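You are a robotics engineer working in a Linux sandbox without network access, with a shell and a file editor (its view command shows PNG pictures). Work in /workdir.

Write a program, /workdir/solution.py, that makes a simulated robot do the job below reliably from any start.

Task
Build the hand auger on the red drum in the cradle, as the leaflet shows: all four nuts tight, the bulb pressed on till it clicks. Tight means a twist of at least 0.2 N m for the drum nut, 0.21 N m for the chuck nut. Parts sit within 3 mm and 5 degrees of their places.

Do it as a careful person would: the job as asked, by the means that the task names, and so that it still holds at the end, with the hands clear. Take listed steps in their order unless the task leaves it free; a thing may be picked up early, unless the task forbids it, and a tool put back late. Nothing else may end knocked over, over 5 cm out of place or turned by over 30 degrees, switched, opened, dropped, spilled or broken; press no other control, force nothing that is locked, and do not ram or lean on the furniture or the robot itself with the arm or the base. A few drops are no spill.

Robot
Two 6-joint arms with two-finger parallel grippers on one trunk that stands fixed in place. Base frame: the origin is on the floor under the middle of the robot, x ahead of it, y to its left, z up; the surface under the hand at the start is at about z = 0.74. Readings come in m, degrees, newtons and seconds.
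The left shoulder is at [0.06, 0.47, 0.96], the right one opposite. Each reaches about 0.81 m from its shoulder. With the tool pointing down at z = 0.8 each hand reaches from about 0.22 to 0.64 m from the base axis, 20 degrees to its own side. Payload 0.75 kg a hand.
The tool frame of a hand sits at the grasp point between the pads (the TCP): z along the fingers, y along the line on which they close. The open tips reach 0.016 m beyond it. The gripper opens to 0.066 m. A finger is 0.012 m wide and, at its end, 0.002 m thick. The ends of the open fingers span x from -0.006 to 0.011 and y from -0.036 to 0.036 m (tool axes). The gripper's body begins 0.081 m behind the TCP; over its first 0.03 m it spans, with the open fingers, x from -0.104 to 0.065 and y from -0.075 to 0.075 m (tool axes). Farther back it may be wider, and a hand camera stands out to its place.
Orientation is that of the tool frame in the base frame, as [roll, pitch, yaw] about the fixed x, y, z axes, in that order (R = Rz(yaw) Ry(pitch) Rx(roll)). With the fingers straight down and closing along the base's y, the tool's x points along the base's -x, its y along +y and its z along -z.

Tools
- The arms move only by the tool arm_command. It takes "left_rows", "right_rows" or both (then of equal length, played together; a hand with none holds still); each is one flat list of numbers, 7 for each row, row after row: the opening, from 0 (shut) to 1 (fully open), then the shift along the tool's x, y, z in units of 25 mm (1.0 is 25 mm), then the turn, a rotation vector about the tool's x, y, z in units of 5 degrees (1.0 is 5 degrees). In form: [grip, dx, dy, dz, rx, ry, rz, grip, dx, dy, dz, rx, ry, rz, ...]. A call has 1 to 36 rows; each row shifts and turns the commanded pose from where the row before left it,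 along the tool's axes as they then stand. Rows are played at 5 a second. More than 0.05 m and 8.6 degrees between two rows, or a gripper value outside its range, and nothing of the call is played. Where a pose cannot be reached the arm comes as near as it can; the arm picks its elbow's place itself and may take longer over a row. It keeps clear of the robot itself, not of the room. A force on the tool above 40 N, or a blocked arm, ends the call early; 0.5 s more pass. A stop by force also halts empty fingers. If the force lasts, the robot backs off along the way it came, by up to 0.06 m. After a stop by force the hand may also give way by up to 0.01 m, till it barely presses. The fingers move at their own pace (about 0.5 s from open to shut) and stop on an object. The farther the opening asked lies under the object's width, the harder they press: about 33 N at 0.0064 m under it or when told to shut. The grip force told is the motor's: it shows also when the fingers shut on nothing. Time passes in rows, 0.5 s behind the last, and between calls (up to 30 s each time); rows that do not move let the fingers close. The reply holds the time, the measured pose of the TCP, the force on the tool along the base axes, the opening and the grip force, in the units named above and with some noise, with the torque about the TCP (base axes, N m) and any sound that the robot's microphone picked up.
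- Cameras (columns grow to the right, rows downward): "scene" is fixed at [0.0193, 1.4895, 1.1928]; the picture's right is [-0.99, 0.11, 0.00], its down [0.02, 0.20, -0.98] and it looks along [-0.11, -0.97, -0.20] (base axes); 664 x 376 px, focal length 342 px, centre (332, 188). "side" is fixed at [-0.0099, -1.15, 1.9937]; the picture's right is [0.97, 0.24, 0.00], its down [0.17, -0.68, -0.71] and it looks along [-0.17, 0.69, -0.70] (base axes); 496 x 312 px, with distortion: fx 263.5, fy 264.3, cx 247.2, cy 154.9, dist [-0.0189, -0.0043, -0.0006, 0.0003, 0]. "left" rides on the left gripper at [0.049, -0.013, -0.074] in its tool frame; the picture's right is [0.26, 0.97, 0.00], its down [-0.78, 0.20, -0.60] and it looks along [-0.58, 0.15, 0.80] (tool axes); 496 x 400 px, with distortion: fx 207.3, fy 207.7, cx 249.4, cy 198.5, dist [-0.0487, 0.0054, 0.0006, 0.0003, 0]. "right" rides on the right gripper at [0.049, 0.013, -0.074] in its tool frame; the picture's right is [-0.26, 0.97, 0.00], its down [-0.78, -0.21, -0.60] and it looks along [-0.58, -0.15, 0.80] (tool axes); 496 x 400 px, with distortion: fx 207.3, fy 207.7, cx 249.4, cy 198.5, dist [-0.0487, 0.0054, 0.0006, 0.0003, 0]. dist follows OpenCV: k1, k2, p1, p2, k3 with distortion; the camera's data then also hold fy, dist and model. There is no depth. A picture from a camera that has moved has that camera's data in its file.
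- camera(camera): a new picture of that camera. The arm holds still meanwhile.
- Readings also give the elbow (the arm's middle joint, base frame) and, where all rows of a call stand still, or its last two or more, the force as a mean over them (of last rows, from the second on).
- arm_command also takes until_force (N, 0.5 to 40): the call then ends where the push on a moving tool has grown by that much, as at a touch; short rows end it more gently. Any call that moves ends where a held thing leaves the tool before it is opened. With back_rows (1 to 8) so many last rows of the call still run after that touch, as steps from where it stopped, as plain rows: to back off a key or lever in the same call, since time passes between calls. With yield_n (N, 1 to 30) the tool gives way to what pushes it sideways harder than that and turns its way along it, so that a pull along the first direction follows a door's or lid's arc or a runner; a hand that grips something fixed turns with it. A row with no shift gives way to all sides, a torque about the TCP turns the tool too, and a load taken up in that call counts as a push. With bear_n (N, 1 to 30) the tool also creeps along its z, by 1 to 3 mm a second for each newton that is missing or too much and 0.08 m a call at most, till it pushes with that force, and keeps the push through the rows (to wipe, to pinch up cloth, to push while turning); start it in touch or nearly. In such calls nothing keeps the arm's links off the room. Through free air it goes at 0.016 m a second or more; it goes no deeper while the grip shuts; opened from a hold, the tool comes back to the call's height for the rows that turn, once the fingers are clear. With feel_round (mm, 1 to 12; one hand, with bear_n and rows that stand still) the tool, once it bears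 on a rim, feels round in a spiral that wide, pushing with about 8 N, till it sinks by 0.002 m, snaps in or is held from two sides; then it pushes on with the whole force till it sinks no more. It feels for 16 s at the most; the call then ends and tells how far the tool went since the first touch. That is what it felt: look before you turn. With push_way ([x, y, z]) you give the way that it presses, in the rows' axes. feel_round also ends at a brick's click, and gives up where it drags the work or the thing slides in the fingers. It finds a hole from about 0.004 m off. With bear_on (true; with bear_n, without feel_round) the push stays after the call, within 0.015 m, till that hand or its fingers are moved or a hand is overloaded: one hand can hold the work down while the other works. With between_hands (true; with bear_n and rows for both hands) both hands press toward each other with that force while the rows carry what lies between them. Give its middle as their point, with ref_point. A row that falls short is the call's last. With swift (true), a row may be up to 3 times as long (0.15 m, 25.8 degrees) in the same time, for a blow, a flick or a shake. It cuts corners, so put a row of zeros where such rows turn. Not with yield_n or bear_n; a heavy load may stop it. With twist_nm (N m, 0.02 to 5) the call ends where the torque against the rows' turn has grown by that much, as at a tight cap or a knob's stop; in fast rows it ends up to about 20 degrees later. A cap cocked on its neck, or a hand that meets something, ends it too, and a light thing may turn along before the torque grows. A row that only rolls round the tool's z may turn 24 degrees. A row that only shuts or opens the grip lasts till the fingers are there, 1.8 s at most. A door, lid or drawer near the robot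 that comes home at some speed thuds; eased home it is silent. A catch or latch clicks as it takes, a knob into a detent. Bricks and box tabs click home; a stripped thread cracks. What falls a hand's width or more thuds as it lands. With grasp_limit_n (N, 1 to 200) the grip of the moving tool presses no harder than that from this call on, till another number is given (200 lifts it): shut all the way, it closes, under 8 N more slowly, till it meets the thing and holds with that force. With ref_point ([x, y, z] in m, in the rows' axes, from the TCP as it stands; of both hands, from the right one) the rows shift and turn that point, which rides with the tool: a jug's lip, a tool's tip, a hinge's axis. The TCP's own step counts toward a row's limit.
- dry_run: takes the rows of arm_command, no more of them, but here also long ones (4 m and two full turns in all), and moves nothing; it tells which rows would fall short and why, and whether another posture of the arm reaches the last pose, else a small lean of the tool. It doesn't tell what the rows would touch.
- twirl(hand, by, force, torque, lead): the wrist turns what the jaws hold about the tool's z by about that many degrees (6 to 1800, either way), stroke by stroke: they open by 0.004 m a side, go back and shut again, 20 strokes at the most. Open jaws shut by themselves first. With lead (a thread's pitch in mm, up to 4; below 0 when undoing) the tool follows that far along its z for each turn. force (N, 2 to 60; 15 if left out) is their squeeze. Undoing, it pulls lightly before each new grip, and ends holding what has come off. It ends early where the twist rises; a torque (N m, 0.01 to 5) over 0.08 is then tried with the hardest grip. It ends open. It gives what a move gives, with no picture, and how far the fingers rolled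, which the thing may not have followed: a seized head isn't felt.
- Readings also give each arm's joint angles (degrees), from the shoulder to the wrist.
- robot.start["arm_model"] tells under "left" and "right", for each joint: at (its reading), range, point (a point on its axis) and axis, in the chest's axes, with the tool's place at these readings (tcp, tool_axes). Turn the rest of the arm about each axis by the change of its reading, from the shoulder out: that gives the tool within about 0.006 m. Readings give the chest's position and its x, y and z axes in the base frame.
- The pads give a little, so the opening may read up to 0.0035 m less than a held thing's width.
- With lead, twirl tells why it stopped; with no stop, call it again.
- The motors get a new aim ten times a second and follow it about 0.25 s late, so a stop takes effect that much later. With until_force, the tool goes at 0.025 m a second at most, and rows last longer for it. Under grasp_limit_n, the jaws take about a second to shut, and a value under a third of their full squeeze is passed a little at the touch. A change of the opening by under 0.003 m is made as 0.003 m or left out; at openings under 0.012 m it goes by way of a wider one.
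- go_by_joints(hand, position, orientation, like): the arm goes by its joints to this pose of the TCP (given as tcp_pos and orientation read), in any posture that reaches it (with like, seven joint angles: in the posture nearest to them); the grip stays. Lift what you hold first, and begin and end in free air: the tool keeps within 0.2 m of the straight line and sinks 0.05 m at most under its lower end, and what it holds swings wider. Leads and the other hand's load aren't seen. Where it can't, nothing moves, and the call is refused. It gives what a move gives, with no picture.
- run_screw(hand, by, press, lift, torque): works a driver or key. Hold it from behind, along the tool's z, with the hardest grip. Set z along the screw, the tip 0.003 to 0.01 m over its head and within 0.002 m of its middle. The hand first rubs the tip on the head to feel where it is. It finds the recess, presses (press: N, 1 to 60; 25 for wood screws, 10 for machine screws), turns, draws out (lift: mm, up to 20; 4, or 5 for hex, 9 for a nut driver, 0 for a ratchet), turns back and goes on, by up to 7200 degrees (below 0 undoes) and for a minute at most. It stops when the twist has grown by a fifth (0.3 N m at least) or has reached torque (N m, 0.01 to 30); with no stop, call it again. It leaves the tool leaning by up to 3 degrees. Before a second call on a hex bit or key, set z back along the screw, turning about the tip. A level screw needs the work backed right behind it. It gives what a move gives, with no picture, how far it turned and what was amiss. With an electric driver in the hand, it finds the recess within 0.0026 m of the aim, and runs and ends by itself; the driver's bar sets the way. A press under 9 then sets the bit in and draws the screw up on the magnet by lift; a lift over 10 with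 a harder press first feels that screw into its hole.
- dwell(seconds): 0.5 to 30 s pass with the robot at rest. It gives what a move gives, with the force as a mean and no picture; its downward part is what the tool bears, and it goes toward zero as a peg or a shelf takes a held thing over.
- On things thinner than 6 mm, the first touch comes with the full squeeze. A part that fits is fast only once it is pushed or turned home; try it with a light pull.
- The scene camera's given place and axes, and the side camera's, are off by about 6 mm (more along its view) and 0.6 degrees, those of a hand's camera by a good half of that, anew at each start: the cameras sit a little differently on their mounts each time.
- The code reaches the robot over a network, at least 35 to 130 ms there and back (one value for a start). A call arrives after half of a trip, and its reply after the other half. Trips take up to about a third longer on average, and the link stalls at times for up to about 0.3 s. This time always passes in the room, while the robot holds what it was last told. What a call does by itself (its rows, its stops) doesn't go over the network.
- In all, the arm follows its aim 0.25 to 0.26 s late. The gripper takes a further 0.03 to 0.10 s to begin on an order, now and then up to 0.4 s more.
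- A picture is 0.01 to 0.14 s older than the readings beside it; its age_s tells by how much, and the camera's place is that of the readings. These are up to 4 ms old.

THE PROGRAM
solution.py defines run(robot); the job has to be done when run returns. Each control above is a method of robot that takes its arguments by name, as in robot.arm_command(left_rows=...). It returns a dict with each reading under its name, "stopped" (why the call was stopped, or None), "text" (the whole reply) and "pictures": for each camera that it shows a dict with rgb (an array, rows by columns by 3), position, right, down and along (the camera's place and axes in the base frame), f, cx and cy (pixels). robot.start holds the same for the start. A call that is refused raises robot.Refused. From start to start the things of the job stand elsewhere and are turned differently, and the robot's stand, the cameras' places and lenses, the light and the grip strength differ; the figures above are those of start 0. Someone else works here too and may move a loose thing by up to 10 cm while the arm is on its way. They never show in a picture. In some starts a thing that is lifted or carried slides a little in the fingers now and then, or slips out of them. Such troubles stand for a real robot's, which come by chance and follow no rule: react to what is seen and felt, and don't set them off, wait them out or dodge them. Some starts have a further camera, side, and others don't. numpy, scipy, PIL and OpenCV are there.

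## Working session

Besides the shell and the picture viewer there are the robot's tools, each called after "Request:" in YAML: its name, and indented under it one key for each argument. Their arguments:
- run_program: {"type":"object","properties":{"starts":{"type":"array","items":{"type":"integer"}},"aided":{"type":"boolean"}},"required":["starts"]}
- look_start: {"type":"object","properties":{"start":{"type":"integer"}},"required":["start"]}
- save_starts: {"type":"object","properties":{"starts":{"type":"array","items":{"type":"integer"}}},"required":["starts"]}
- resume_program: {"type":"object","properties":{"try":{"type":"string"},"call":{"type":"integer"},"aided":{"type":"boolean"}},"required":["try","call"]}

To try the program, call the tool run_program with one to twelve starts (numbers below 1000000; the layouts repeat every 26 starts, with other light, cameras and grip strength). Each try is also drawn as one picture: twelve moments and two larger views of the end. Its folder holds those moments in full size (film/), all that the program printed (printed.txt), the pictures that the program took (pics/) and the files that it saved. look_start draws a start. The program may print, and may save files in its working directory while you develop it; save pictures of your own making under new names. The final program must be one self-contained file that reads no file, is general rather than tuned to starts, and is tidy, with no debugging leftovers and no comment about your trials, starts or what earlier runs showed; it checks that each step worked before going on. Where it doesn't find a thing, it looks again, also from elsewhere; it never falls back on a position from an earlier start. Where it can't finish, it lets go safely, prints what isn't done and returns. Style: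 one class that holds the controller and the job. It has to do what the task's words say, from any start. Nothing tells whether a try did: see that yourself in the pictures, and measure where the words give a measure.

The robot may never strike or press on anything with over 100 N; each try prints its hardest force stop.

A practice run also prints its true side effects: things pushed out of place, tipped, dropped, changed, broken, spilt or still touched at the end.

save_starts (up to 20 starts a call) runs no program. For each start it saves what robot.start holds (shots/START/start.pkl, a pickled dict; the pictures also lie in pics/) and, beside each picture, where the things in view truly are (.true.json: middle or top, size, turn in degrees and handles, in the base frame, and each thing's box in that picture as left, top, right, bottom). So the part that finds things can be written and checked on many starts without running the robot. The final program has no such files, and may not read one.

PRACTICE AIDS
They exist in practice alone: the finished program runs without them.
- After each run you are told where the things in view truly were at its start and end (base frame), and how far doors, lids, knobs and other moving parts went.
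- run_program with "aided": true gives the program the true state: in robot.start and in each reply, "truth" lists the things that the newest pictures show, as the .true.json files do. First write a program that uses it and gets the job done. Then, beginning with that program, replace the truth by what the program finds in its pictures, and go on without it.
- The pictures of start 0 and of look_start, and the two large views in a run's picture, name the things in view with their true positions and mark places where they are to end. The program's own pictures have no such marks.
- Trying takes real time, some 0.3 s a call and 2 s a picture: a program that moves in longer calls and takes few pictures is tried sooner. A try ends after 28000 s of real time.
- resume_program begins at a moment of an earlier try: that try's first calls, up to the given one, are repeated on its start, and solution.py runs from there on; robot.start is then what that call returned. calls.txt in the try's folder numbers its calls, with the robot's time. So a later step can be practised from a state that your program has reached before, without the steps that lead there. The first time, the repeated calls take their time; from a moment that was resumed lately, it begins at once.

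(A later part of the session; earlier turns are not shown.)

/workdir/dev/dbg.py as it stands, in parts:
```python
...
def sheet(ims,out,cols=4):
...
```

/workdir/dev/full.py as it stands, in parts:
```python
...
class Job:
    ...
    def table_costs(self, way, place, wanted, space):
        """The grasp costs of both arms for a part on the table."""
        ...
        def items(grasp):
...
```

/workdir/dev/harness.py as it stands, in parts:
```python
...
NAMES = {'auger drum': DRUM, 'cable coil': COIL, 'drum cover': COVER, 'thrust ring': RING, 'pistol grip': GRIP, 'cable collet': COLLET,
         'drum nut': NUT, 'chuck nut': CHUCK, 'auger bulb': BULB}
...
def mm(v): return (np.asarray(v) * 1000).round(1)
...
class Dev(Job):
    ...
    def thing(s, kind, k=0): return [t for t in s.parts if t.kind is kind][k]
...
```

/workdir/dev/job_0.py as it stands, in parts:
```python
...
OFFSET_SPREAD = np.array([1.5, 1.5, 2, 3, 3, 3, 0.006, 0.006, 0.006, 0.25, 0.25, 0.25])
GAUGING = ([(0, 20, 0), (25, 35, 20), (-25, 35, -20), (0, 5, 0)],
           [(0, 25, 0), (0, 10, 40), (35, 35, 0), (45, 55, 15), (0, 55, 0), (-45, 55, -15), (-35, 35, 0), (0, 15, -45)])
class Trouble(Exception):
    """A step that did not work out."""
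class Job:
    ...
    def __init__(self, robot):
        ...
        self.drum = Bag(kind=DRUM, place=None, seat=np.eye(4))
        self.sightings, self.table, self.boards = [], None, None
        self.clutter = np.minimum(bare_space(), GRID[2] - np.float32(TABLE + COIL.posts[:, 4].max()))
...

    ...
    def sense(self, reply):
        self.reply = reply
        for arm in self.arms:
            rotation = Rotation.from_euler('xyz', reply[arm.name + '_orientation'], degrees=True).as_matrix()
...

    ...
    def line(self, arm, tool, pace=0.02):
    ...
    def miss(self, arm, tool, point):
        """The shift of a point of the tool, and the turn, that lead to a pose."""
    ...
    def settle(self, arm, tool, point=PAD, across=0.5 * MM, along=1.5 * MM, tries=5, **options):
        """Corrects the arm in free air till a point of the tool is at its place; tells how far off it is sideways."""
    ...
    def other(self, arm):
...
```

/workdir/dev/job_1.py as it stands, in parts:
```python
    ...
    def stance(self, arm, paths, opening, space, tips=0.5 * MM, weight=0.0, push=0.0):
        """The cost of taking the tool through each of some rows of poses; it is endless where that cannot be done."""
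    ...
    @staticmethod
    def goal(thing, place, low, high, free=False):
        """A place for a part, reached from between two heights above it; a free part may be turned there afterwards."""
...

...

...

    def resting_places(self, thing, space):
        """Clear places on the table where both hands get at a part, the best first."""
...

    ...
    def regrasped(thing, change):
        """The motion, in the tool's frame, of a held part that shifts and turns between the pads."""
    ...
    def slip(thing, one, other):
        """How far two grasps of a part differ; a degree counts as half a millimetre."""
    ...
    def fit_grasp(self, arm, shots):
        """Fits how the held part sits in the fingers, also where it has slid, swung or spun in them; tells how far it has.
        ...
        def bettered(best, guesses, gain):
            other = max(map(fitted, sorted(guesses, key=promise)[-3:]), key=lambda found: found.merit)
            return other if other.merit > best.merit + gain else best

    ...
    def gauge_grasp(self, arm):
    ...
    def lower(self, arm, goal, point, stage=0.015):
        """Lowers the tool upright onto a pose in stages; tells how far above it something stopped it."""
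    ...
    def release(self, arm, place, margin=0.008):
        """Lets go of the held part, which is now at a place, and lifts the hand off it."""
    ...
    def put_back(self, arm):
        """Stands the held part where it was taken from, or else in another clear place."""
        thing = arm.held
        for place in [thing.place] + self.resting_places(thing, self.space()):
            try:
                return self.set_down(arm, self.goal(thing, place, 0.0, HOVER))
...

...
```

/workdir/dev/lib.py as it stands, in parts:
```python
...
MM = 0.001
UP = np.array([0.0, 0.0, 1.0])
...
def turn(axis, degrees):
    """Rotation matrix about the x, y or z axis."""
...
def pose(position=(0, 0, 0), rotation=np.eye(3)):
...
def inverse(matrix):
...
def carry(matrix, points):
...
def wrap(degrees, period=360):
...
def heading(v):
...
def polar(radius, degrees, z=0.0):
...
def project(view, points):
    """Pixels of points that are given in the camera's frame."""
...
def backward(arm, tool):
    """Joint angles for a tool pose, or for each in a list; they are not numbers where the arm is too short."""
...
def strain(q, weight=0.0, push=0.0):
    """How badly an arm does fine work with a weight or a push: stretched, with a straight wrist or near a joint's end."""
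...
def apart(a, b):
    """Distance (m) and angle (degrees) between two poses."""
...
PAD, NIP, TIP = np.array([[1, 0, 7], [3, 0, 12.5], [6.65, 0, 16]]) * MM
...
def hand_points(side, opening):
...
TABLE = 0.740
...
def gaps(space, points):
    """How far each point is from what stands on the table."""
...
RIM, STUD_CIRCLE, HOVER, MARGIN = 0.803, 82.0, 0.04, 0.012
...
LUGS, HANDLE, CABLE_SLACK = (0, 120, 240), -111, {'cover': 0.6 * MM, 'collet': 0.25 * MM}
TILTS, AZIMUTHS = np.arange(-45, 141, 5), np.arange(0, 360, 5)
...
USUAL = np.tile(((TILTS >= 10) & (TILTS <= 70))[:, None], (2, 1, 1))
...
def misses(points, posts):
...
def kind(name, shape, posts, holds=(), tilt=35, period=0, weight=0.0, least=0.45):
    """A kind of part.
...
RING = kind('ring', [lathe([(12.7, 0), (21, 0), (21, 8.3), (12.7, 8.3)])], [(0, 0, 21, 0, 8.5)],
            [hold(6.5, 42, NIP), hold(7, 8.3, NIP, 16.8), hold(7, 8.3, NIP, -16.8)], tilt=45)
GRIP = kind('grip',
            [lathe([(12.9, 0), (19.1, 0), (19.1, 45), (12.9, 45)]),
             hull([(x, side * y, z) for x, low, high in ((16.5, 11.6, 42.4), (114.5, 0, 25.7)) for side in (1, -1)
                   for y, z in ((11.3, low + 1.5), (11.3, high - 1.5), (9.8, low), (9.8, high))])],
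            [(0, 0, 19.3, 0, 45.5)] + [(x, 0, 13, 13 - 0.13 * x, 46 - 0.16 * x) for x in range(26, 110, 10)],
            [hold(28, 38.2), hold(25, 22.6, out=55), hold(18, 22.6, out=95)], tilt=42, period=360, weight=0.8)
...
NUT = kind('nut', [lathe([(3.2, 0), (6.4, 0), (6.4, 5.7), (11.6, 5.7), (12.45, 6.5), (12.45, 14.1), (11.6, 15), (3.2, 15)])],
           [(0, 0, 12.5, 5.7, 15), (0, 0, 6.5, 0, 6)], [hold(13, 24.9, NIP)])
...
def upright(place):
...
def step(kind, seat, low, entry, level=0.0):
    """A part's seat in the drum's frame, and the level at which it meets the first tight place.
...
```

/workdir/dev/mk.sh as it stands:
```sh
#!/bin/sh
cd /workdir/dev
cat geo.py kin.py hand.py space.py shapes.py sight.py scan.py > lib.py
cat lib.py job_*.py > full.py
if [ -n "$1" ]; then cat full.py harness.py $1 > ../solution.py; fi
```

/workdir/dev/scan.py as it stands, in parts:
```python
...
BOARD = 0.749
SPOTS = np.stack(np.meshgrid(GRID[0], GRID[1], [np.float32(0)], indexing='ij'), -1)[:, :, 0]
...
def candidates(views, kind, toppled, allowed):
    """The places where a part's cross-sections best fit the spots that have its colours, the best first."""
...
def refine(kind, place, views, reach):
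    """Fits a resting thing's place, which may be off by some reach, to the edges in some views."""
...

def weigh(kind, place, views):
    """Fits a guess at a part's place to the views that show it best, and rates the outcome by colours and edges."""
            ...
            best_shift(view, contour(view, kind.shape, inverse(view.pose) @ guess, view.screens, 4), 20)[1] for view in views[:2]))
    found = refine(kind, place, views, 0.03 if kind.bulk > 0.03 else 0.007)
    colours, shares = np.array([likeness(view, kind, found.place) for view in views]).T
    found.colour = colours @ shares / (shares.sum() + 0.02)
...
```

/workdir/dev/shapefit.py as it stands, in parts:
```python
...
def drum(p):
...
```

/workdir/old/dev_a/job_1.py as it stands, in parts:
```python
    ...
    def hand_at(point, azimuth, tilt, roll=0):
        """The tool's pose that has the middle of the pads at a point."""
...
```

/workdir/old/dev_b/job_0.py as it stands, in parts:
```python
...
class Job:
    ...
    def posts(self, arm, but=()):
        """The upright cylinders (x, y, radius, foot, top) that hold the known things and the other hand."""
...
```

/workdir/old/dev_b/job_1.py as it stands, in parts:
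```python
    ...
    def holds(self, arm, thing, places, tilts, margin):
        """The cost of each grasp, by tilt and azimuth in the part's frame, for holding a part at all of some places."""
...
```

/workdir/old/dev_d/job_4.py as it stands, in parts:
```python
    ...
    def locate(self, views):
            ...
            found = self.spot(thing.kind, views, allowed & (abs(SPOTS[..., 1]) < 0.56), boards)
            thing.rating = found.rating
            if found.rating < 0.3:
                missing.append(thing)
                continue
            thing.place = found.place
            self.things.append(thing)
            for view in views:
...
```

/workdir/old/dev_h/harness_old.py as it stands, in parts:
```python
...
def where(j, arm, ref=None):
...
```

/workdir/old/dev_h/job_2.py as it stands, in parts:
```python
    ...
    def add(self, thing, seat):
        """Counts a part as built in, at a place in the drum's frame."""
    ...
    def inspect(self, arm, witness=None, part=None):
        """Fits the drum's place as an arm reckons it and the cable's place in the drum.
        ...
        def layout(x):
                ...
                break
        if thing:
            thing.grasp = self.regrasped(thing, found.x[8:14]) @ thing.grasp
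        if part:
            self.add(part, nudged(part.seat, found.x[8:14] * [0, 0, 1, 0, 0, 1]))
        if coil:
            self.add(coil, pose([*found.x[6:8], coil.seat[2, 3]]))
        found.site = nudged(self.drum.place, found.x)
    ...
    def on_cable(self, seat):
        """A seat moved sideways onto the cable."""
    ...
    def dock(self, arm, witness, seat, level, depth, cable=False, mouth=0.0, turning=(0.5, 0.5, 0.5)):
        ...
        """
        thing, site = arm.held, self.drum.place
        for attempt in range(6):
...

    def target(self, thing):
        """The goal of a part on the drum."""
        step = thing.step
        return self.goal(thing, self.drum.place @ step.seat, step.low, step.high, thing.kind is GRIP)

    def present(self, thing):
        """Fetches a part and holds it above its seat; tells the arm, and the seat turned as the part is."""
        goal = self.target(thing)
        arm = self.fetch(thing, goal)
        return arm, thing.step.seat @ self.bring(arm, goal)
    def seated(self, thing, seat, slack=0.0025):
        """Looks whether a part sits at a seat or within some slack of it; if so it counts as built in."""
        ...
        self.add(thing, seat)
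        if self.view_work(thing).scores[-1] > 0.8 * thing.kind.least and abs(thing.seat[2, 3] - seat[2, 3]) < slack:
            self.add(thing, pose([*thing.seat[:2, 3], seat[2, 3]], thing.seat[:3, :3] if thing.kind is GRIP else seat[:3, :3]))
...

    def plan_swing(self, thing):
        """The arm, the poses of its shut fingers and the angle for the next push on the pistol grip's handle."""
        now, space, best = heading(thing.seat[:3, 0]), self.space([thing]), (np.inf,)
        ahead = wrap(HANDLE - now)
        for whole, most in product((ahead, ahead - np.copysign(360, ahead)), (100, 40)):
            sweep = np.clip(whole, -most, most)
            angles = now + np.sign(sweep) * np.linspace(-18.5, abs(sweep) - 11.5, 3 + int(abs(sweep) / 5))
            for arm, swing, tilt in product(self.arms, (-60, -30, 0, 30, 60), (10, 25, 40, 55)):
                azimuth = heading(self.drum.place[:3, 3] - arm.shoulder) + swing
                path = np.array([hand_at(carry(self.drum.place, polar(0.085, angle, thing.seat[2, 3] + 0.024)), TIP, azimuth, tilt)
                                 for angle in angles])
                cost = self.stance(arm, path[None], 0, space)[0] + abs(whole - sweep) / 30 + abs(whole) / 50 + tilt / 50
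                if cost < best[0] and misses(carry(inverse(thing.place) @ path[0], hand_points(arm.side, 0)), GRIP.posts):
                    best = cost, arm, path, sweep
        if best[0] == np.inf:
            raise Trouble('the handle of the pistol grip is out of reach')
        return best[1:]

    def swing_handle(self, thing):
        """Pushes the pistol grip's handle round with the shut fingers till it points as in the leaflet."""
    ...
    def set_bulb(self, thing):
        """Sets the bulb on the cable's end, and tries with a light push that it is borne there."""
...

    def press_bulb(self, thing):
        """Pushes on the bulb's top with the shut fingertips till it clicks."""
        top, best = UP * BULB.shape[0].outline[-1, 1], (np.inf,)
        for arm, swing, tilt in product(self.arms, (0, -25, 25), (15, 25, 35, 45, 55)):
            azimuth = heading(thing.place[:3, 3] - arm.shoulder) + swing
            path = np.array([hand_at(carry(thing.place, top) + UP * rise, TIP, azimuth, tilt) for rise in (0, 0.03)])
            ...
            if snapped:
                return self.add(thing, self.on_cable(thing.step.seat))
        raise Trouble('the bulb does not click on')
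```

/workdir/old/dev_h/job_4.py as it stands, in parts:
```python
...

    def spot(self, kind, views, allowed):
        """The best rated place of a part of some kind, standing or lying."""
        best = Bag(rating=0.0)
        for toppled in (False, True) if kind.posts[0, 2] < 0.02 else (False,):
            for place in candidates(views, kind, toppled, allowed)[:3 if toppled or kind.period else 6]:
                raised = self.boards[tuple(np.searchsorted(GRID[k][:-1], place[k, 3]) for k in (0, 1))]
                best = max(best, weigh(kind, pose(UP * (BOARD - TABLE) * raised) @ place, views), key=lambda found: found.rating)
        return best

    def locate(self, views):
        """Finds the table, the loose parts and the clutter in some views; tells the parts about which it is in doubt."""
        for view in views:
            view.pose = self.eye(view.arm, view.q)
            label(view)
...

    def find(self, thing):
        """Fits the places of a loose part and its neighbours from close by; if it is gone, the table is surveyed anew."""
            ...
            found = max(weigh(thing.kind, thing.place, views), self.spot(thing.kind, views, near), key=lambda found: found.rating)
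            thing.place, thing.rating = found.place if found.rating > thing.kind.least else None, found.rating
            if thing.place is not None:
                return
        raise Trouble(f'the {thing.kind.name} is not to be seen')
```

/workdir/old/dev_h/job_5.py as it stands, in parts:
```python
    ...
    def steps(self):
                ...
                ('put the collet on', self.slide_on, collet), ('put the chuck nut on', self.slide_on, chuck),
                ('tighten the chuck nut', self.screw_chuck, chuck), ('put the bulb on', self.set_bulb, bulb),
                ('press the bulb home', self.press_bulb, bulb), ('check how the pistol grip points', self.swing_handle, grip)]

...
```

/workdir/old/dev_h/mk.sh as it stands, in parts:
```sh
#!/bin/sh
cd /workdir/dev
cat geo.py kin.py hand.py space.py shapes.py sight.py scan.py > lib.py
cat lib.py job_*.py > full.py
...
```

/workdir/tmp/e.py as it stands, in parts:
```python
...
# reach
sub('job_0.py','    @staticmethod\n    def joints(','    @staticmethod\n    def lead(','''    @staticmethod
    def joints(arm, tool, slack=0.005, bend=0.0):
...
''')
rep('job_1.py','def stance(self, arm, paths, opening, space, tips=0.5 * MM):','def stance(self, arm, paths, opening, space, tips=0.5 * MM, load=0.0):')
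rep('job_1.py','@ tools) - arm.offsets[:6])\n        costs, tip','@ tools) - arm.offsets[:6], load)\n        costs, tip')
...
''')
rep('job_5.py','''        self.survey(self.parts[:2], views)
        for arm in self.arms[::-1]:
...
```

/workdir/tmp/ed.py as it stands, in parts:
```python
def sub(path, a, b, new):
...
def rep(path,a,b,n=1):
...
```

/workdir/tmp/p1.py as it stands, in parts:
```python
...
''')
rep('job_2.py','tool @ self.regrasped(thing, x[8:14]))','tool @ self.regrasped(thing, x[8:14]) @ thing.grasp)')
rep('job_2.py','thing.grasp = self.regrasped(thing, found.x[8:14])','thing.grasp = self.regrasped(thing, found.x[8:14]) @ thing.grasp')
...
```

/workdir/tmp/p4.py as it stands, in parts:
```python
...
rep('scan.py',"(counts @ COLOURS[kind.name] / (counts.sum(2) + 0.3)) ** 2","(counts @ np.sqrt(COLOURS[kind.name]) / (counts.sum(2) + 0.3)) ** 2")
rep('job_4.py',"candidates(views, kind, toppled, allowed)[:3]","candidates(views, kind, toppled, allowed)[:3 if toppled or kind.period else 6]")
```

```bash
cd /workdir/tmp; cat > e_4.py <<'E'
from ed import *
rep('job_1.py',"return other if other.merit > best.merit + gain else best","return other if other.merit > best.merit + gain and other.score > CLEARLY else best")
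rep('job_0.py',"GAUGING = ","CLEARLY = 0.48\nGAUGING = ")
rep('job_2.py','''        if thing:
            thing.grasp = self.regrasped(thing, found.x[8:14]) @ thing.grasp
''','''        if thing:
            own = [(item, score) for item, score in zip(layout(found.x), found.scores) if item[1] is thing.kind.shape]
            thing.grasp, thing.score = self.regrasped(thing, found.x[8:14]) @ thing.grasp, max(score for _, score in own)
            if thing.score < 0.6:
                self.fit_grasp(arm, [(view, place @ inverse(thing.grasp), screens) for (view, _, place, screens), _ in own])
''')
sub('job_2.py',"        thing, site = arm.held, self.drum.place","    def target",'''        thing, site, doubts = arm.held, self.drum.place, 0
        for attempt in range(7):
            if attempt or -self.miss(arm, site @ seat @ inverse(thing.grasp), PAD)[2] > level + 0.012:
                self.line(arm, pose(UP * (level + 0.006)) @ site @ seat @ inverse(thing.grasp), 0.012)
                if self.gauge_grasp(arm) > 0.003:
                    self.line(arm, pose(UP * (level + 0.006)) @ site @ seat @ inverse(thing.grasp), 0.012)
            grasp, site = thing.grasp, self.inspect(arm, witness).site
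            doubts += thing.score < CLEARLY
            if doubts > 1:
                raise Trouble(f'it is not clear how the {thing.kind.name} sits in the fingers')
            if thing.score < CLEARLY or self.slip(thing, grasp, thing.grasp) > 0.004:
                continue
            seat = self.on_cable(seat) if cable else seat
            goal, point = site @ seat @ inverse(thing.grasp), carry(thing.grasp, UP * mouth)
            goal = pose(polar(0.3 * MM * max(attempt - 1, 0), heading(goal[:3, 1]) + 90 + 160 * attempt)) @ goal
            self.settle(arm, pose(UP * (level + 0.003)) @ goal, point, 0.4 * MM, turning=turning)
            if self.lower(arm, pose(UP * (level - depth)) @ goal, point, 0.005) < min(depth - 0.004, 0.008):
                return goal
        raise Trouble(f'the {thing.kind.name} does not go on')

''')
rep('job_2.py',"> 0.8 * thing.kind.least and abs","> CLEARLY and abs")
rep('job_0.py',"        self.reply = reply\n","        self.reply, self.thuds = reply, self.thuds + ('thud' in reply['text'])\n")
rep('job_0.py',"self.sightings, self.table, self.boards = [], None, None","self.sightings, self.table, self.boards, self.thuds = [], None, None, 0")
rep('job_2.py','''        thing = arm.held
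        self.release(arm, self.drum.place @ seat, margin)
        if not self.seated(thing, seat, slack):''','''        thing, thuds = arm.held, self.thuds
        self.release(arm, self.drum.place @ seat, margin)
        if self.thuds > thuds or not self.seated(thing, seat, slack):''')
rep('job_2.py','''    def press_bulb(self, thing):
        """Pushes on the bulb's top with the shut fingertips till it clicks."""
''','''    def press_bulb(self, thing):
        """Pushes on the bulb's top with the shut fingertips till it clicks."""
        if thing.seat is None:
            self.set_bulb(thing)
''')
rep('job_2.py','''                return self.add(thing, self.on_cable(thing.step.seat))
''','''                return self.add(thing, self.on_cable(thing.step.seat))
            if not self.seated(thing, thing.seat, 0.006):
                thing.place = None
                break
''')
rep('job_5.py',"""('put the bulb on', self.set_bulb, bulb),
                ('press the bulb home', self.press_bulb, bulb), ('check""","""('press the bulb on', self.press_bulb, bulb),
                ('check""")
sub('job_2.py',"    def plan_swing","    def swing_handle",'''    def plan_swing(self, thing):
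        """The arm, the poses of its shut fingers and the angle for the next push on the pistol grip's handle."""
        now, space, best = heading(thing.seat[:3, 0]), self.space([thing]), (np.inf,)
        whole = wrap(HANDLE - now)
        for sweep, radius, arm in product(set(np.clip(whole, [-100, -40], [100, 40])), (0.085, 0.105, 0.055), self.arms):
            start, end = np.degrees(np.arcsin(np.array([0.027, 0.017]) / radius))
            points = [carry(self.drum.place, polar(radius, now + np.sign(sweep) * angle, thing.seat[2, 3] + 0.0385 - 0.17 * radius))
                      for angle in np.linspace(-start, abs(sweep) - end, 3 + int(abs(sweep) / 5))]
            ahead = heading(self.drum.place[:3, 3] - arm.shoulder)
            for swing, tilt in product(range(-80, 81, 20), (10, 25, 40, 55, 70)):
                path = np.array([hand_at(point, TIP, ahead + swing, tilt) for point in points])
                cost = abs(whole - sweep) / 30 + tilt / 50 + 20 * abs(radius - 0.09)
                if cost < best[0] and misses(carry(inverse(thing.place) @ path[0], hand_points(arm.side, 0)), GRIP.posts):
                    best = min(best, (cost + self.stance(arm, path[None], 0, space)[0], arm, path, sweep), key=lambda way: way[0])
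        if best[0] == np.inf:
            raise Trouble('the handle of the pistol grip is out of reach')
        return best[1:]

''')
E
python3 e_4.py; sh ../dev/mk.sh; grep -n "thud" ../runs/050_*/out.txt ../runs/049_*/out.txt | cut -c1-150 | head -20
cat > sw.py <<'E'
exec(open('/workdir/tmp/gm.py').read().split("if __name__")[0])
for L in map(int,sys.argv[1:]):
    j=world(L); 
    for p in j.parts[:7]: j.add(p,p.step.seat)
    g=j.parts[6]; row=''; t0=time.time()
    for a in list(range(-171,180,20))+[-115,-107]:
        j.add(g,pose(g.step.seat[:3,3],turn('z',a)))
        try: arm,path,sw=j.plan_swing(g); row+=' '+(arm.name[0] if abs(sw-wrap(HANDLE-a))>1 else arm.name[0].upper())
        except Trouble: row+=' .'
    print('%2d'%L,j.drum.place[:2,3],round(heading(j.drum.place[:3,0])),row,'%.1f'%((time.time()-t0)/20),flush=True)
E
(python3 sw.py 0 2 4 6 8 10 12 14 16 18 20 22 24 > tg1.txt 2>&1 &  python3 sw.py 1 3 5 7 9 11 13 15 17 19 21 23 25 > tg2.txt 2>&1; wait); sort -n tg1.txt tg2.txt
```

```text
../runs/050_start73/out.txt:248:  [1067] heard: thud, thud
 0 [0.526 0.1  ] 0  L L L . R . . l l l l l l l l l L L R R 0.4
 1 [0.526 0.15 ] 0  L L L . L L . l l l l l l l l l L L L L 0.4
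 2 [0.525 0.1  ] 0  L L L . R . . l l l l l l l l l L L R R 0.4
 3 [0.476 0.   ] 0  R R R . R R R R l l l l l l l l R R R R 0.4
 4 [0.526 0.1  ] 0  L L L . R . . l l l l l l l l l L L R R 0.4
 5 [0.425 0.15 ] 0  L L L . L L L L L l l l l l l l L L L L 0.3
 6 [0.476 0.2  ] 0  L L L . L L L L L l l l l l l l L L L L 0.3
 7 [0.475 0.1  ] 0  L L L . R L . l l l l l l l l l L L L R 0.3
 8 [0.476 0.1  ] 0  L L L . R L l l l l l l l l l l L L L R 0.3
 9 [0.476 0.15 ] 0  L L L . L L L L l l l l l l l l L L L L 0.3
10 [ 0.476 -0.1  ] 0  R R R . R R R R R r l l l l r r R R R R 0.3
11 [0.475 0.2  ] 0  L L L . L L L L L l l l l l l l L L L L 0.3
12 [0.476 0.1  ] 0  L L L . R L l l l l l l l l l l L L L R 0.3
13 [0.476 0.05 ] 0  R R R . R R . l l l l l l l l l L L R R 0.4
14 [0.526 0.2  ] 0  L L L . L L L L l l l l l l l l L L L L 0.4
15 [0.475 0.1  ] 0  L L L . R L . l l l l l l l l l L L L R 0.4
16 [0.525 0.05 ] 0  R R R . R . . . l l l l l l l l L L R R 0.4
17 [0.526 0.1  ] 0  L L L . R . . l l l l l l l l l L L R R 0.3
18 [0.475 0.15 ] 0  L L L . L L L L l l l l l l l l L L L L 0.4
19 [0.475 0.   ] 0  R R R . R R R R l l l l l l l l R R R R 0.3
20 [0.476 0.   ] 0  R R R . R R R R l l l l l l l l R R R R 0.3
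21 [0.526 0.05 ] 0  R R R . R . . . l l l l l l l l L L R R 0.4
22 [0.526 0.15 ] 0  L L L . L L . l l l l l l l l l L L L L 0.4
23 [0.476 0.05 ] 0  R R R . R R . l l l l l l l l l L L R R 0.4
24 [0.476 0.   ] 0  R R R . R R R R l l l l l l l l R R R R 0.3
25 [0.576 0.   ] 0  R R R . R . . . . l l l l l l l L L R R 0.3
```

```bash
cd /workdir/tmp; cat > e_5.py <<'E'
from ed import *
rep('job_2.py',"""        for sweep, radius, arm in product(set(np.clip(whole, [-100, -40], [100, 40])), (0.085, 0.105, 0.055), self.arms):
            start, end = np.degrees(np.arcsin(np.array([0.027, 0.017]) / radius))
""","""        sweeps = set(np.clip(whole, [-100, -40], [100, 40]))
        for back, sweep, radius, arm in product((0.027, 0.048), sweeps, (0.085, 0.105, 0.055), self.arms):
            start, end = np.degrees(np.arcsin(np.array([back, 0.017]) / radius))
""")
rep('job_2.py',"+ 20 * abs(radius - 0.09)","+ 20 * abs(radius - 0.09) + 200 * (back - 0.027)")
E
python3 e_5.py; sh ../dev/mk.sh;  sed -i 's/range(-171,180,20))+/range(-101,10,10))+/' sw.py
(python3 sw.py 0 1 16 25 > tg1.txt 2>&1 &  python3 sw.py 7 13 22 > tg2.txt 2>&1; wait); sort -n tg1.txt tg2.txt
```

```text
 0 [0.526 0.1  ] 0  R R R R . . . l l l l l R R 0.4
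 1 [0.526 0.15 ] 0  L L L L L . l l l l l l L L 0.4
 7 [0.475 0.1  ] 0  R R R L L . l l l l l l L R 0.4
13 [0.476 0.05 ] 0  R R R R R R R l l l l l R R 0.5
16 [0.525 0.05 ] 0  R R R R R . . . . l l l R R 0.4
22 [0.526 0.15 ] 0  L L L L L . l l l l l l L L 0.5
25 [0.576 0.   ] 0  R R R R . . . . . . . l R R 0.4
```

```bash
cd /workdir/tmp; cat > e_6.py <<'E'
from ed import *
sub('job_1.py',"    def goal(","    def resting_places",'''    def goal(thing, place, low, high):
        """A place for a part, reached from between two heights above it, with the cost of its being turned there."""
        period = (thing.kind.period or 5) if upright(place) else 360
        return Bag(place=place, places=[pose(UP * rise) @ place for rise in (low, high)],
                   spin_cost=lambda turned: np.where(abs(wrap(turned, period)) < 2.5, 0.0, np.inf))

''')
sub('job_2.py',"    def target(","    def present",'''    def target(self, thing):
        """The goal of a part on the drum; the pistol grip can be turned there later, but hardly from behind a far drum."""
        goal = self.goal(thing, self.drum.place @ thing.step.seat, thing.step.low, thing.step.high)
        if thing.kind is GRIP:
            far = min(np.hypot(*(self.drum.place[:2, 3] - arm.shoulder[:2])) for arm in self.arms) > 0.545
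            goal.spin_cost = lambda turned: abs(wrap(turned)) / 35 + (abs(wrap(turned)) > 2.5) + 5 * far * (wrap(turned) > 32)
        return goal

''')
E
python3 e_6.py; sh ../dev/mk.sh; cat odd.py | head -30; cat > lay.py <<'E'
exec(open('/workdir/tmp/gm.py').read().split("if __name__")[0])
for L in map(int,sys.argv[1:]):
    j=world(L); T=[t for t in truth(L) if t['name'] in NAMES]
    print('L%d'%L,'drum',j.drum.place[:2,3].round(3),' '.join('%s(%d,%d%s%s)'%(NAMES[t['name']].name,*np.round(np.array(t['centre'][:2])*1000),',z%d'%(t['foot_top_z'][0]*1000) if t['foot_top_z'][0]>.742 else '',',T%d'%t['tilt'] if t['tilt']>3 else '')+('y%d'%t['yaw'] if t['name']=='pistol grip' else '') for t in T if t['name']!='auger drum'))
E
python3 lay.py 1 4 8 10 12 13 15 19 20 25
```

```text
exec(open('/workdir/tmp/rp.py').read())
for i in range(26):
    V=load_views(rundir(i).split('/')[-1]); T=union([v.truth for v in V])
    P=[t for t in T if t['name'] in NAMES]
    print(i,' '.join(f"{NAMES[t['name']].name}({t['centre'][0]*1000:.0f},{t['centre'][1]*1000:.0f})"+(f"[tilt{t['tilt']} z{t['centre'][2]}]" if t['tilt']>3 else '')+(f"[z{t['foot_top_z'][0]}]" if t['tilt']<=3 and t['foot_top_z'][0]>.743 and NAMES[t['name']] is not DRUM else '') for t in P))
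L1 drum [0.526 0.15 ] coil(616,353) cover(421,361) ring(462,-199) grip(592,-63)y100 collet(543,-157) nut(648,72) nut(391,-172) nut(336,-197) chuck(406,197) bulb(396,95)
L4 drum [0.526 0.1  ] coil(582,264) cover(404,321) grip(603,-148)y-153 collet(360,114) nut(396,63) nut(333,-176,T15) nut(313,-113) chuck(306,-43) bulb(501,-148) ring(604,96)
L8 drum [0.476 0.1  ] coil(567,314) cover(339,320) ring(322,149) grip(636,67)y-102 collet(438,-256,T90) nut(305,-239) nut(421,-199,z749) nut(347,88) chuck(560,-65) bulb(642,-48)
L10 drum [ 0.476 -0.1  ] coil(579,143) cover(363,145) ring(594,-119) grip(565,-301)y-55 collet(299,-381,T90) nut(279,-113) nut(465,-340) nut(317,-42) chuck(472,-281) bulb(356,-451)
L12 drum [0.476 0.1  ] coil(570,310) cover(381,344) ring(468,-25) grip(619,134)y-77 collet(462,-123) nut(346,125) nut(293,-230) nut(468,-25,T77) chuck(311,-77,z749) bulb(285,129)
L13 drum [0.476 0.05 ] coil(579,308) cover(357,276) ring(303,36) grip(623,-241)y163 collet(369,23) nut(464,-152,z749) nut(498,-315) nut(602,-102) chuck(291,-266) bulb(307,-178)
L15 drum [0.475 0.1  ] coil(575,281) cover(356,376) ring(534,-85) grip(699,-129)y-123 collet(562,-208) nut(374,76) nut(325,105) chuck(366,164) bulb(613,62) nut(528,-21)
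L19 drum [0.475 0.   ] coil(564,251) cover(372,220) ring(523,105) grip(511,-195)y-121 nut(601,-134) nut(369,-9) nut(267,-290) chuck(617,-257) bulb(318,-359) collet(431,-260,z749)
L20 drum [0.476 0.   ] coil(542,186) cover(338,220) ring(578,-315) grip(513,-165)y-52 collet(702,-265) nut(425,-172) nut(391,-332) chuck(283,-344) bulb(322,-73) nut(352,64)
L25 drum [0.576 0.   ] coil(674,179) cover(484,197) ring(405,1) grip(723,-228)y-92 collet(478,-65) nut(617,-267) nut(458,56) chuck(549,-240,T90) bulb(433,-355) nut(477,-20)
```

```bash
cd /workdir/tmp; cat > e_7.py <<'E'
from ed import *
sub('job_4.py',"    def spot(","    def locate(",'''    def spot(self, kind, views, allowed):
        """The best rated place of a part of some kind, standing or lying; those far off or tried in vain count for less."""
        best = Bag(rating=0.0)
        for toppled in (False, True) if kind.posts[0, 2] < 0.02 else (False,):
            for place in candidates(views, kind, toppled, allowed)[:3 if toppled or kind.period else 6]:
                for raised in np.unique(self.boards[np.linalg.norm(SPOTS[..., :2] - place[:2, 3], axis=2) < 0.012]):
                    found = weigh(kind, pose(UP * (BOARD - TABLE) * raised) @ place, views)
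                    found.rating -= max(apart(place, self.drum.place)[0] - 0.43, 0)
                    found.rating -= 0.12 * any(name == kind.name and apart(place, decoy)[0] < 0.015 for name, decoy in self.decoys)
                    best = max(best, found, key=lambda option: option.rating)
        return best

''')
rep('job_4.py',"""            thing.place, thing.rating = found.place if found.rating > thing.kind.least else None, found.rating
            if thing.place is not None:
                return
""","""            thing.rating = found.rating
            if found.rating > thing.kind.least:
                thing.place = found.place
                return
            self.distrust(thing)
""")
rep('job_4.py',"    def find(self, thing):",'''    def distrust(self, thing):
        self.decoys.append((thing.kind.name, thing.place))
        thing.place = None

    def find(self, thing):''')
rep('job_0.py',"self.sightings, self.table, self.boards, self.thuds = [], None, None, 0","self.sightings, self.decoys, self.table, self.boards, self.thuds = [], [], None, None, 0")
rep('scan.py',"""    found = refine(kind, place, views, 0.03 if kind.bulk > 0.03 else 0.007)
""","""    ways = [place] if abs(place[2, 2]) > 0.95 or kind.period else [place, end_for_end(kind, place)]
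    found = max((refine(kind, way, views, 0.03 if kind.bulk > 0.03 else 0.007) for way in ways), key=lambda found: found.score)
""")
rep('scan.py',"def weigh(",'''def end_for_end(kind, place):
    """A lying part's place with its ends swapped."""
    middle = pose(carry(place, UP * kind.posts[:, 4].max() / 2))
    return middle @ pose(rotation=turn('z', 180)) @ inverse(middle) @ place


def weigh(''')
E
python3 e_7.py; sh ../dev/mk.sh; cat > gm2.py <<'E'
exec(open('/workdir/tmp/gm.py').read().split("if __name__")[0])
for L,kind,at in ((1,NUT,(.648,.072)),(4,RING,(.604,.096)),(8,GRIP,(.636,.067))):
    j=world(L); th=min((t for t in j.parts if t.kind is kind),key=lambda t:np.hypot(*(t.place[:2,3]-at))); sp=j.space([th]); print(L,th.place[:3,3],j.drum.place[:3,3])
    print('    ',' '.join('%5d'%(dy*1000) for dy in np.arange(.08,-.081,-.016)))
    for dx in (.02,.01,0,-.01,-.02,-.04):
        print('%+3.0f'%(dx*1000),' '.join('%5.1f'%min(j.table_costs(w,pose([dx,dy,0])@th.place,USUAL,sp).min() for w in kind.holds) for dy in np.arange(.08,-.081,-.016)))
E
python3 gm2.py; ls ../runs | grep -E "_start(1|4|8|12|27|30|34|38)$" | tr '\n' ' '
```

```text
1 [0.648 0.072 0.74 ] [0.526 0.15  0.803]
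        80    64    48    32    16     0   -16   -32   -48   -64   -80
+20   inf   inf   inf   inf   inf   inf   inf   inf   inf   inf   inf
+10   inf   inf   inf   inf   inf   inf   inf   inf   inf   inf   inf
 +0   inf   inf   inf   inf   inf   inf   inf   inf   inf   inf   inf
-10   inf   inf   inf   inf   inf   inf   inf   inf   inf   inf   inf
-20   inf   inf   inf   inf   inf   inf   inf   inf   inf   inf   inf
-40   inf   inf   inf   inf   inf   inf   inf   inf   inf   inf   inf
4 [0.604 0.096 0.74 ] [0.526 0.1   0.803]
        80    64    48    32    16     0   -16   -32   -48   -64   -80
+20   inf   1.2   1.7   inf   inf   inf   inf   inf   inf   inf   inf
+10   inf   1.3   2.0   inf   inf   inf   inf   inf   inf   inf   inf
 +0   inf   1.6   inf   inf   inf   inf   inf   inf   inf   inf   2.3
-10   inf   inf   inf   inf   inf   inf   inf   inf   inf   inf   1.1
-20   inf   inf   inf   inf   inf   inf   inf   inf   inf   3.4   1.0
-40   1.6   inf   inf   inf   inf   inf   inf   inf   inf   inf   0.5
8 [0.646 0.113 0.74 ] [0.476 0.1   0.803]
        80    64    48    32    16     0   -16   -32   -48   -64   -80
+20   inf   inf   inf   inf   inf   inf   inf   inf   inf   inf   inf
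+10   inf   inf   inf   inf   inf   inf   inf   inf   inf   inf   inf
 +0   inf   inf   inf   inf   1.4   0.9   inf   inf   inf   inf   inf
-10   inf   2.6   1.8   1.0   0.6   0.7   1.4   inf   inf   inf   inf
-20   2.2   1.5   0.7   0.5   0.5   1.2   2.0   inf   inf   inf   inf
-40   0.3   0.3   0.3   0.3   0.8   2.1   inf   inf   inf   inf   inf
003_start8 010_start8 012_start1 012_start4 013_start1 014_start1 017_start1 020_start1 021_start1 043_start1 043_start4 043_start8 044_start12 049_start34 049_start38 
```

```bash
cd /workdir/tmp; cat > gm2.py <<'E'
exec(open('/workdir/tmp/gm.py').read().split("if __name__")[0])
for L,kind,at in ((1,NUT,(.648,.072)),(4,RING,(.604,.096))):
    j=world(L); th=min((t for t in j.parts if t.kind is kind),key=lambda t:np.hypot(*(t.place[:2,3]-at))); j.add(j.parts[0],j.parts[0].step.seat); sp=j.space([th]); print(L,th.place[:3,3],j.drum.place[:3,3])
    print('    ',' '.join('%5d'%(dy*1000) for dy in np.arange(.08,-.081,-.008)))
    for dx in (.02,.01,0,-.01,-.02,-.04):
        print('%+3.0f'%(dx*1000),' '.join('%5.1f'%min(j.table_costs(w,pose([dx,dy,0])@th.place,USUAL,sp).min() for w in kind.holds) for dy in np.arange(.08,-.081,-.008)))
E
python3 gm2.py; cat > v4.py <<'E'
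exec(open('/workdir/tmp/rp.py').read())
out=[]
for run,at in (('043_start1',(.648,.072,.75)),('043_start4',(.604,.096,.745))):
    V=[ready(w) for w in load_views(run)]; c=[]
    for v in V:
        p=carry(inverse(v.pose),np.array(at)); px=project(v,p)
        if p[2]>0 and (px>70).all() and (px<[426,330]).all(): c.append((-v.pose[0,3],v,px))
    for _,v,px in sorted(c,key=lambda c:c[0])[:3]:
        x,y=px.astype(int); out.append(cv2.resize(cv2.rotate(v.rgb[y-70:y+70,x-70:x+70,::-1].astype(np.uint8),cv2.ROTATE_180),None,fx=3,fy=3,interpolation=cv2.INTER_CUBIC))
sheet(out,'/workdir/tmp/v.png',3)
E
python3 v4.py
```

```text
1 [0.648 0.072 0.74 ] [0.526 0.15  0.803]
        80    72    64    56    48    40    32    24    16     8     0    -7   -15   -23   -31   -39   -47   -55   -63   -71   -79
+20   inf   inf   inf   inf   inf   inf   inf   inf   inf   inf   inf   inf   inf   inf   inf   inf   inf   inf   inf   inf   inf
+10   inf   inf   inf   inf   inf   inf   inf   inf   inf   inf   inf   inf   inf   inf   inf   inf   inf   inf   inf   inf   inf
 +0   inf   inf   inf   inf   inf   inf   inf   inf   inf   inf   inf   inf   inf   inf   inf   inf   inf   inf   inf   inf   inf
-10   inf   inf   inf   inf   inf   inf   inf   inf   inf   inf   inf   inf   inf   inf   inf   inf   inf   inf   inf   inf   inf
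-20   inf   inf   inf   inf   inf   inf   inf   inf   inf   inf   inf   inf   inf   inf   inf   inf   inf   inf   inf   inf   inf
-40   inf   inf   inf   inf   inf   inf   inf   inf   inf   inf   inf   inf   inf   inf   inf   inf   inf   inf   inf   inf   inf
4 [0.604 0.096 0.74 ] [0.526 0.1   0.803]
        80    72    64    56    48    40    32    24    16     8     0    -7   -15   -23   -31   -39   -47   -55   -63   -71   -79
+20   0.3   0.4   0.4   0.5   0.6   1.1   1.7   inf   inf   inf   inf   inf   inf   inf   inf   inf   inf   inf   inf   inf   inf
+10   0.3   0.4   0.4   0.5   0.7   1.1   1.6   inf   inf   inf   inf   inf   inf   inf   inf   inf   inf   inf   inf   inf   inf
 +0   0.3   0.4   0.5   0.8   1.2   1.6   2.0   inf   inf   inf   inf   inf   inf   inf   inf   inf   inf   inf   inf   inf   2.3
-10   0.4   0.5   0.6   1.2   1.9   inf   inf   inf   inf   inf   inf   inf   inf   inf   inf   inf   inf   inf   inf   2.2   1.4
-20   0.4   0.6   1.1   1.9   inf   inf   inf   inf   inf   inf   inf   inf   inf   inf   inf   inf   inf   inf   3.4   1.9   1.0
-40   0.5   inf   inf   inf   inf   inf   inf   inf   inf   inf   inf   inf   inf   inf   inf   inf   inf   inf   inf   1.0   0.5
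```

View /workdir/tmp/v.png

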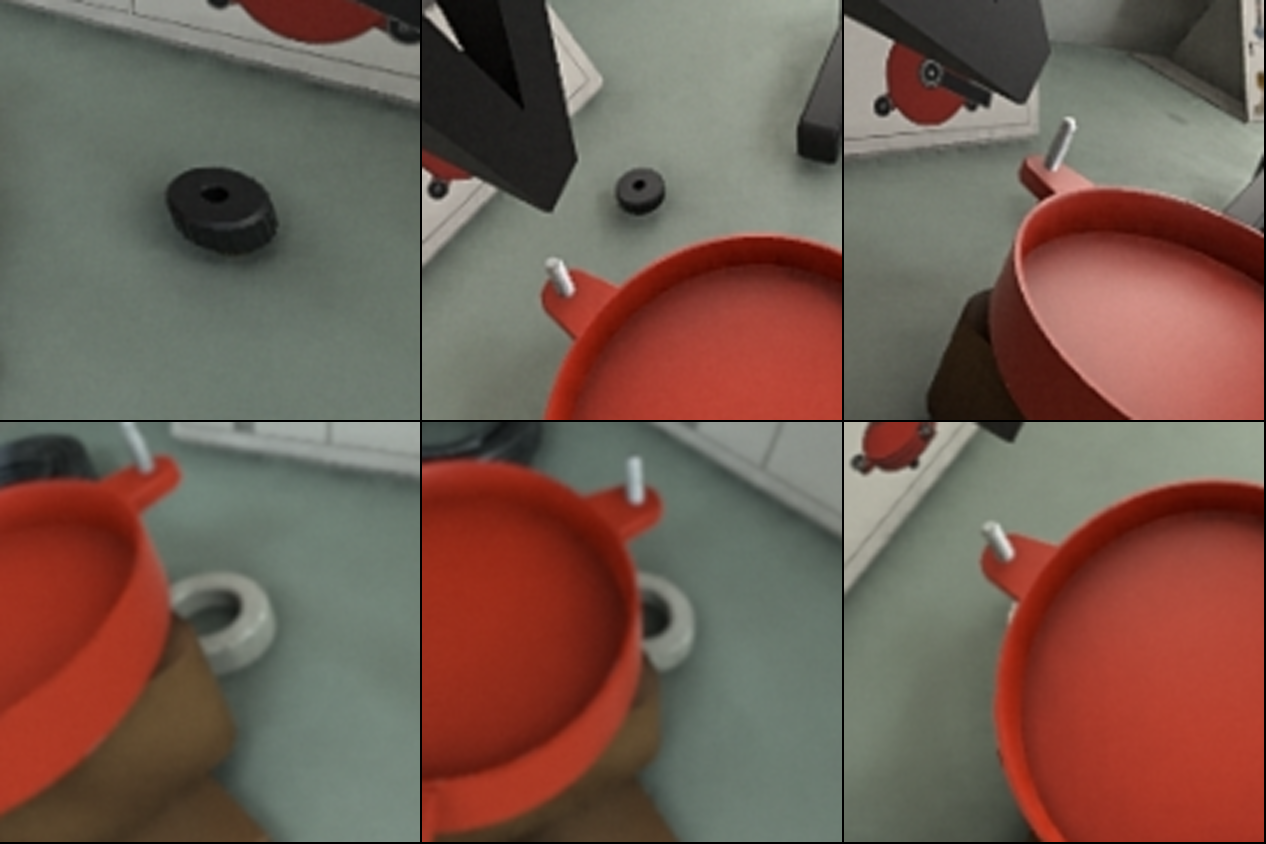

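```bash
cd /workdir/tmp; cat > gm3.py <<'E'
exec(open('/workdir/tmp/gm.py').read().split("if __name__")[0])
L,kind,at,h=(1,NUT,(.648,.072),0) if sys.argv[1]=='1' else (4,RING,(.604,.096),int(sys.argv[2]))
j=world(L); th=min((t for t in j.parts if t.kind is kind),key=lambda t:np.hypot(*(t.place[:2,3]-at))); 
if L==4: j.add(j.parts[0],j.parts[0].step.seat)
sp=j.space([th]); way=kind.holds[h]; out=[]
for arm in j.arms:
  P=hand_points(arm.side,way.width+MARGIN)
  for i,t in enumerate(TILTS):
    for k,a in enumerate(AZIMUTHS):
        T=th.place@way.tools[i,k]; q=backward(arm,T)
        if not np.isfinite(strain(q)): continue
        W=carry(T,P); g=np.minimum(gaps(sp,W),W[:,2]-TABLE); g=np.where(P[:,2]>=-.005,g+.002,g); m=g.argmin()
        out.append((g[m],arm.name,t,round(heading(T[:3,1])-90),q.round(),mm(P[m]),mm(W[m]),round(strain(q)*1,1)))
for o in sorted(out,key=lambda o:-o[0])[:10]: print(mm(o[0]),*o[1:])
E
python3 gm3.py 1; for h in 0 1 2; do python3 gm3.py 4 $h | head -4; done
```

```text
-7.6 left 45 -13 [-39.  67.  47.  38.  30. -54.] [ 33.   40.4 -75. ] [576.1 130.  793.7] 0.3
-7.6 left 55 -8 [-42.  67.  53.  70.  29. -88.] [ 14.8  52.4 -75. ] [577.6 134.9 793.5] 0.7
-7.6 left 55 -13 [-41.  65.  57.  74.  23. -89.] [ 14.8  52.4 -75. ] [583.4 140.8 793.5] 1.3
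-7.8 left 50 -8 [-41.  67.  48.  54.  31. -73.] [ 33.   28.8 -85. ] [559.  113.6 792.7] 0.5
-7.8 left 50 -13 [-40.  65.  52.  54.  25. -69.] [ 33.   17.3 -85. ] [560.3 110.  792.7] 0.9
-7.9 left 40 -18 [-38.  68.  42.  23.  34. -35.] [ 66. -12. -92.] [534.5  96.3 792.6] 0.4
-8.7 left 45 -18 [-38.  65.  50.  34.  26. -46.] [ 66.    0.  -80.5] [543.1 106.1 774.2] 0.7
-9.0 left 40 -23 [-37.  67.  44.  17.  31. -25.] [ 66.   0. -69.] [555.4 111.3 774.9] 0.2
-9.0 left 40 -38 [-33.  66.  46.  -7.  28.   9.] [ 66. -24. -69.] [553.9 115.1 774.9] 0.2
-9.1 left 40 -48 [-31.  67.  43. -21.  33.  31.] [ 66. -24. -69.] [562.8 130.7 774.9] 0.3
-13.1 left -25 -182 [-39.  66.  42.  19.  54. 134.] [-75. -21. -85.] [492.9 120.9 801.9] 0.4
-13.8 left -20 -192 [-37.  68.  36.  10.  58. 151.] [-17.2  33.6 -50. ] [557.6  71.5 798.3] 0.7
-13.8 left -25 -177 [-40.  68.  37.  20.  57. 129.] [-16.1 -44.9 -20. ] [570.6 139.2 767.9] 0.7
-13.8 left 30 -12 [-39.  61.  53.  20.  41. -39.] [ 28.2 -34.8 -62. ] [539.   74.3 798.4] 0.2
-12.8 left 50 -77 [-22.  67.  50. -59.  47.  92.] [ 18.9 -39.9 -42. ] [569.8 141.4 769.9] 0.5
-12.9 left 45 -77 [-23.  67.  47. -50.  48.  83.] [ -7.3 -44.2 -50. ] [569.1 125.8 798.5] 0.4
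-12.9 left 55 -77 [-21.  67.  53. -69.  47. 100.] [ 18.9 -39.9 -42. ] [569.4 143.2 765.2] 0.6
-13.6 left 30 -67 [-28.  67.  40. -24.  51.  51.] [  2.5 -44.2 -50. ] [566.8 113.7 801.4] 0.5
-12.5 left -45 -257 [-23.  67.  48. -51.  48. -96.] [ 12.3  44.2 -50. ] [568.9 126.5 797.8] 0.4
-13.4 left -40 -257 [ -24.   68.   44.  -42.   50. -104.] [ 12.3  44.2 -50. ] [569.9 122.  800.9] 0.4
-13.4 left -35 -252 [ -26.   66.   45.  -34.   48. -116.] [  2.5  44.2 -50. ] [566.8 122.  797.9] 0.3
-13.4 left -35 -247 [ -26.   64.   50.  -33.   43. -120.] [  2.5  44.2 -50. ] [564.7 118.7 797.9] 0.3
```

```bash
cd /workdir/tmp; python3 -c "
import pickle
s=pickle.load(open('/workdir/shots/1/start.pkl','rb'))
m=s['arm_model']['left']
print(m if not isinstance(m,dict) else {k:v for k,v in m.items()})
print(s['left_joint angles'], s['left_tcp_pos'], s['left_orientation'])
import sys; sys.path[:0]=['/workdir/dev']
from lib import *
print(backward(Bag(shoulder=np.array([.06,.47,.96])),pose(s['left_tcp_pos'],Rotation.from_euler('xyz',s['left_orientation'],degrees=True).as_matrix())))
"
```

```text
{'at': [50.3, 8.41, 0.0, 76.07, 0.15, 96.26, 50.26], 'range': [[-175.0, 175.0], [-104.0, 70.0], [0.0, 0.0], [2.0, 178.0], [-175.0, 175.0], [-105.0, 126.0], [-175.0, 175.0]], 'point': [[0.06, 0.47, -0.048], [0.06, 0.47, 0.0], [0.06, 0.47, 0.0], [0.1256, 0.3909, 0.2881], [0.2528, 0.2378, 0.3073], [0.3164, 0.1612, 0.317], [0.3153, 0.1621, 0.2122]], 'axis': [[0.0, 0.0, -1.0], [0.7694, 0.6388, 0.0], [0.0, 0.0, 0.0], [0.7694, 0.6388, 0.0], [-0.6358, 0.7658, -0.0963], [0.7695, 0.6386, -0.0026], [0.0102, -0.0083, 0.9999]], 'slides': [False, False, False, False, False, False, False], 'tcp': [0.3144, 0.1628, 0.1172], 'tool_axes': [[-1.0, 0.0001, 0.0094], [0.0002, 1.0, 0.0083], [-0.0094, 0.0083, -0.9999]]}
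[50.3, 8.4, 0.0, 76.1, 0.1, 96.3, 50.3] [0.3142, 0.1629, 1.0771] [179.5, -0.5, 180.0]
[-5.03509420e+01  8.35889985e+00  7.61664800e+01 -6.63115598e-02
  9.61786385e+01 -5.03554923e+01]
```

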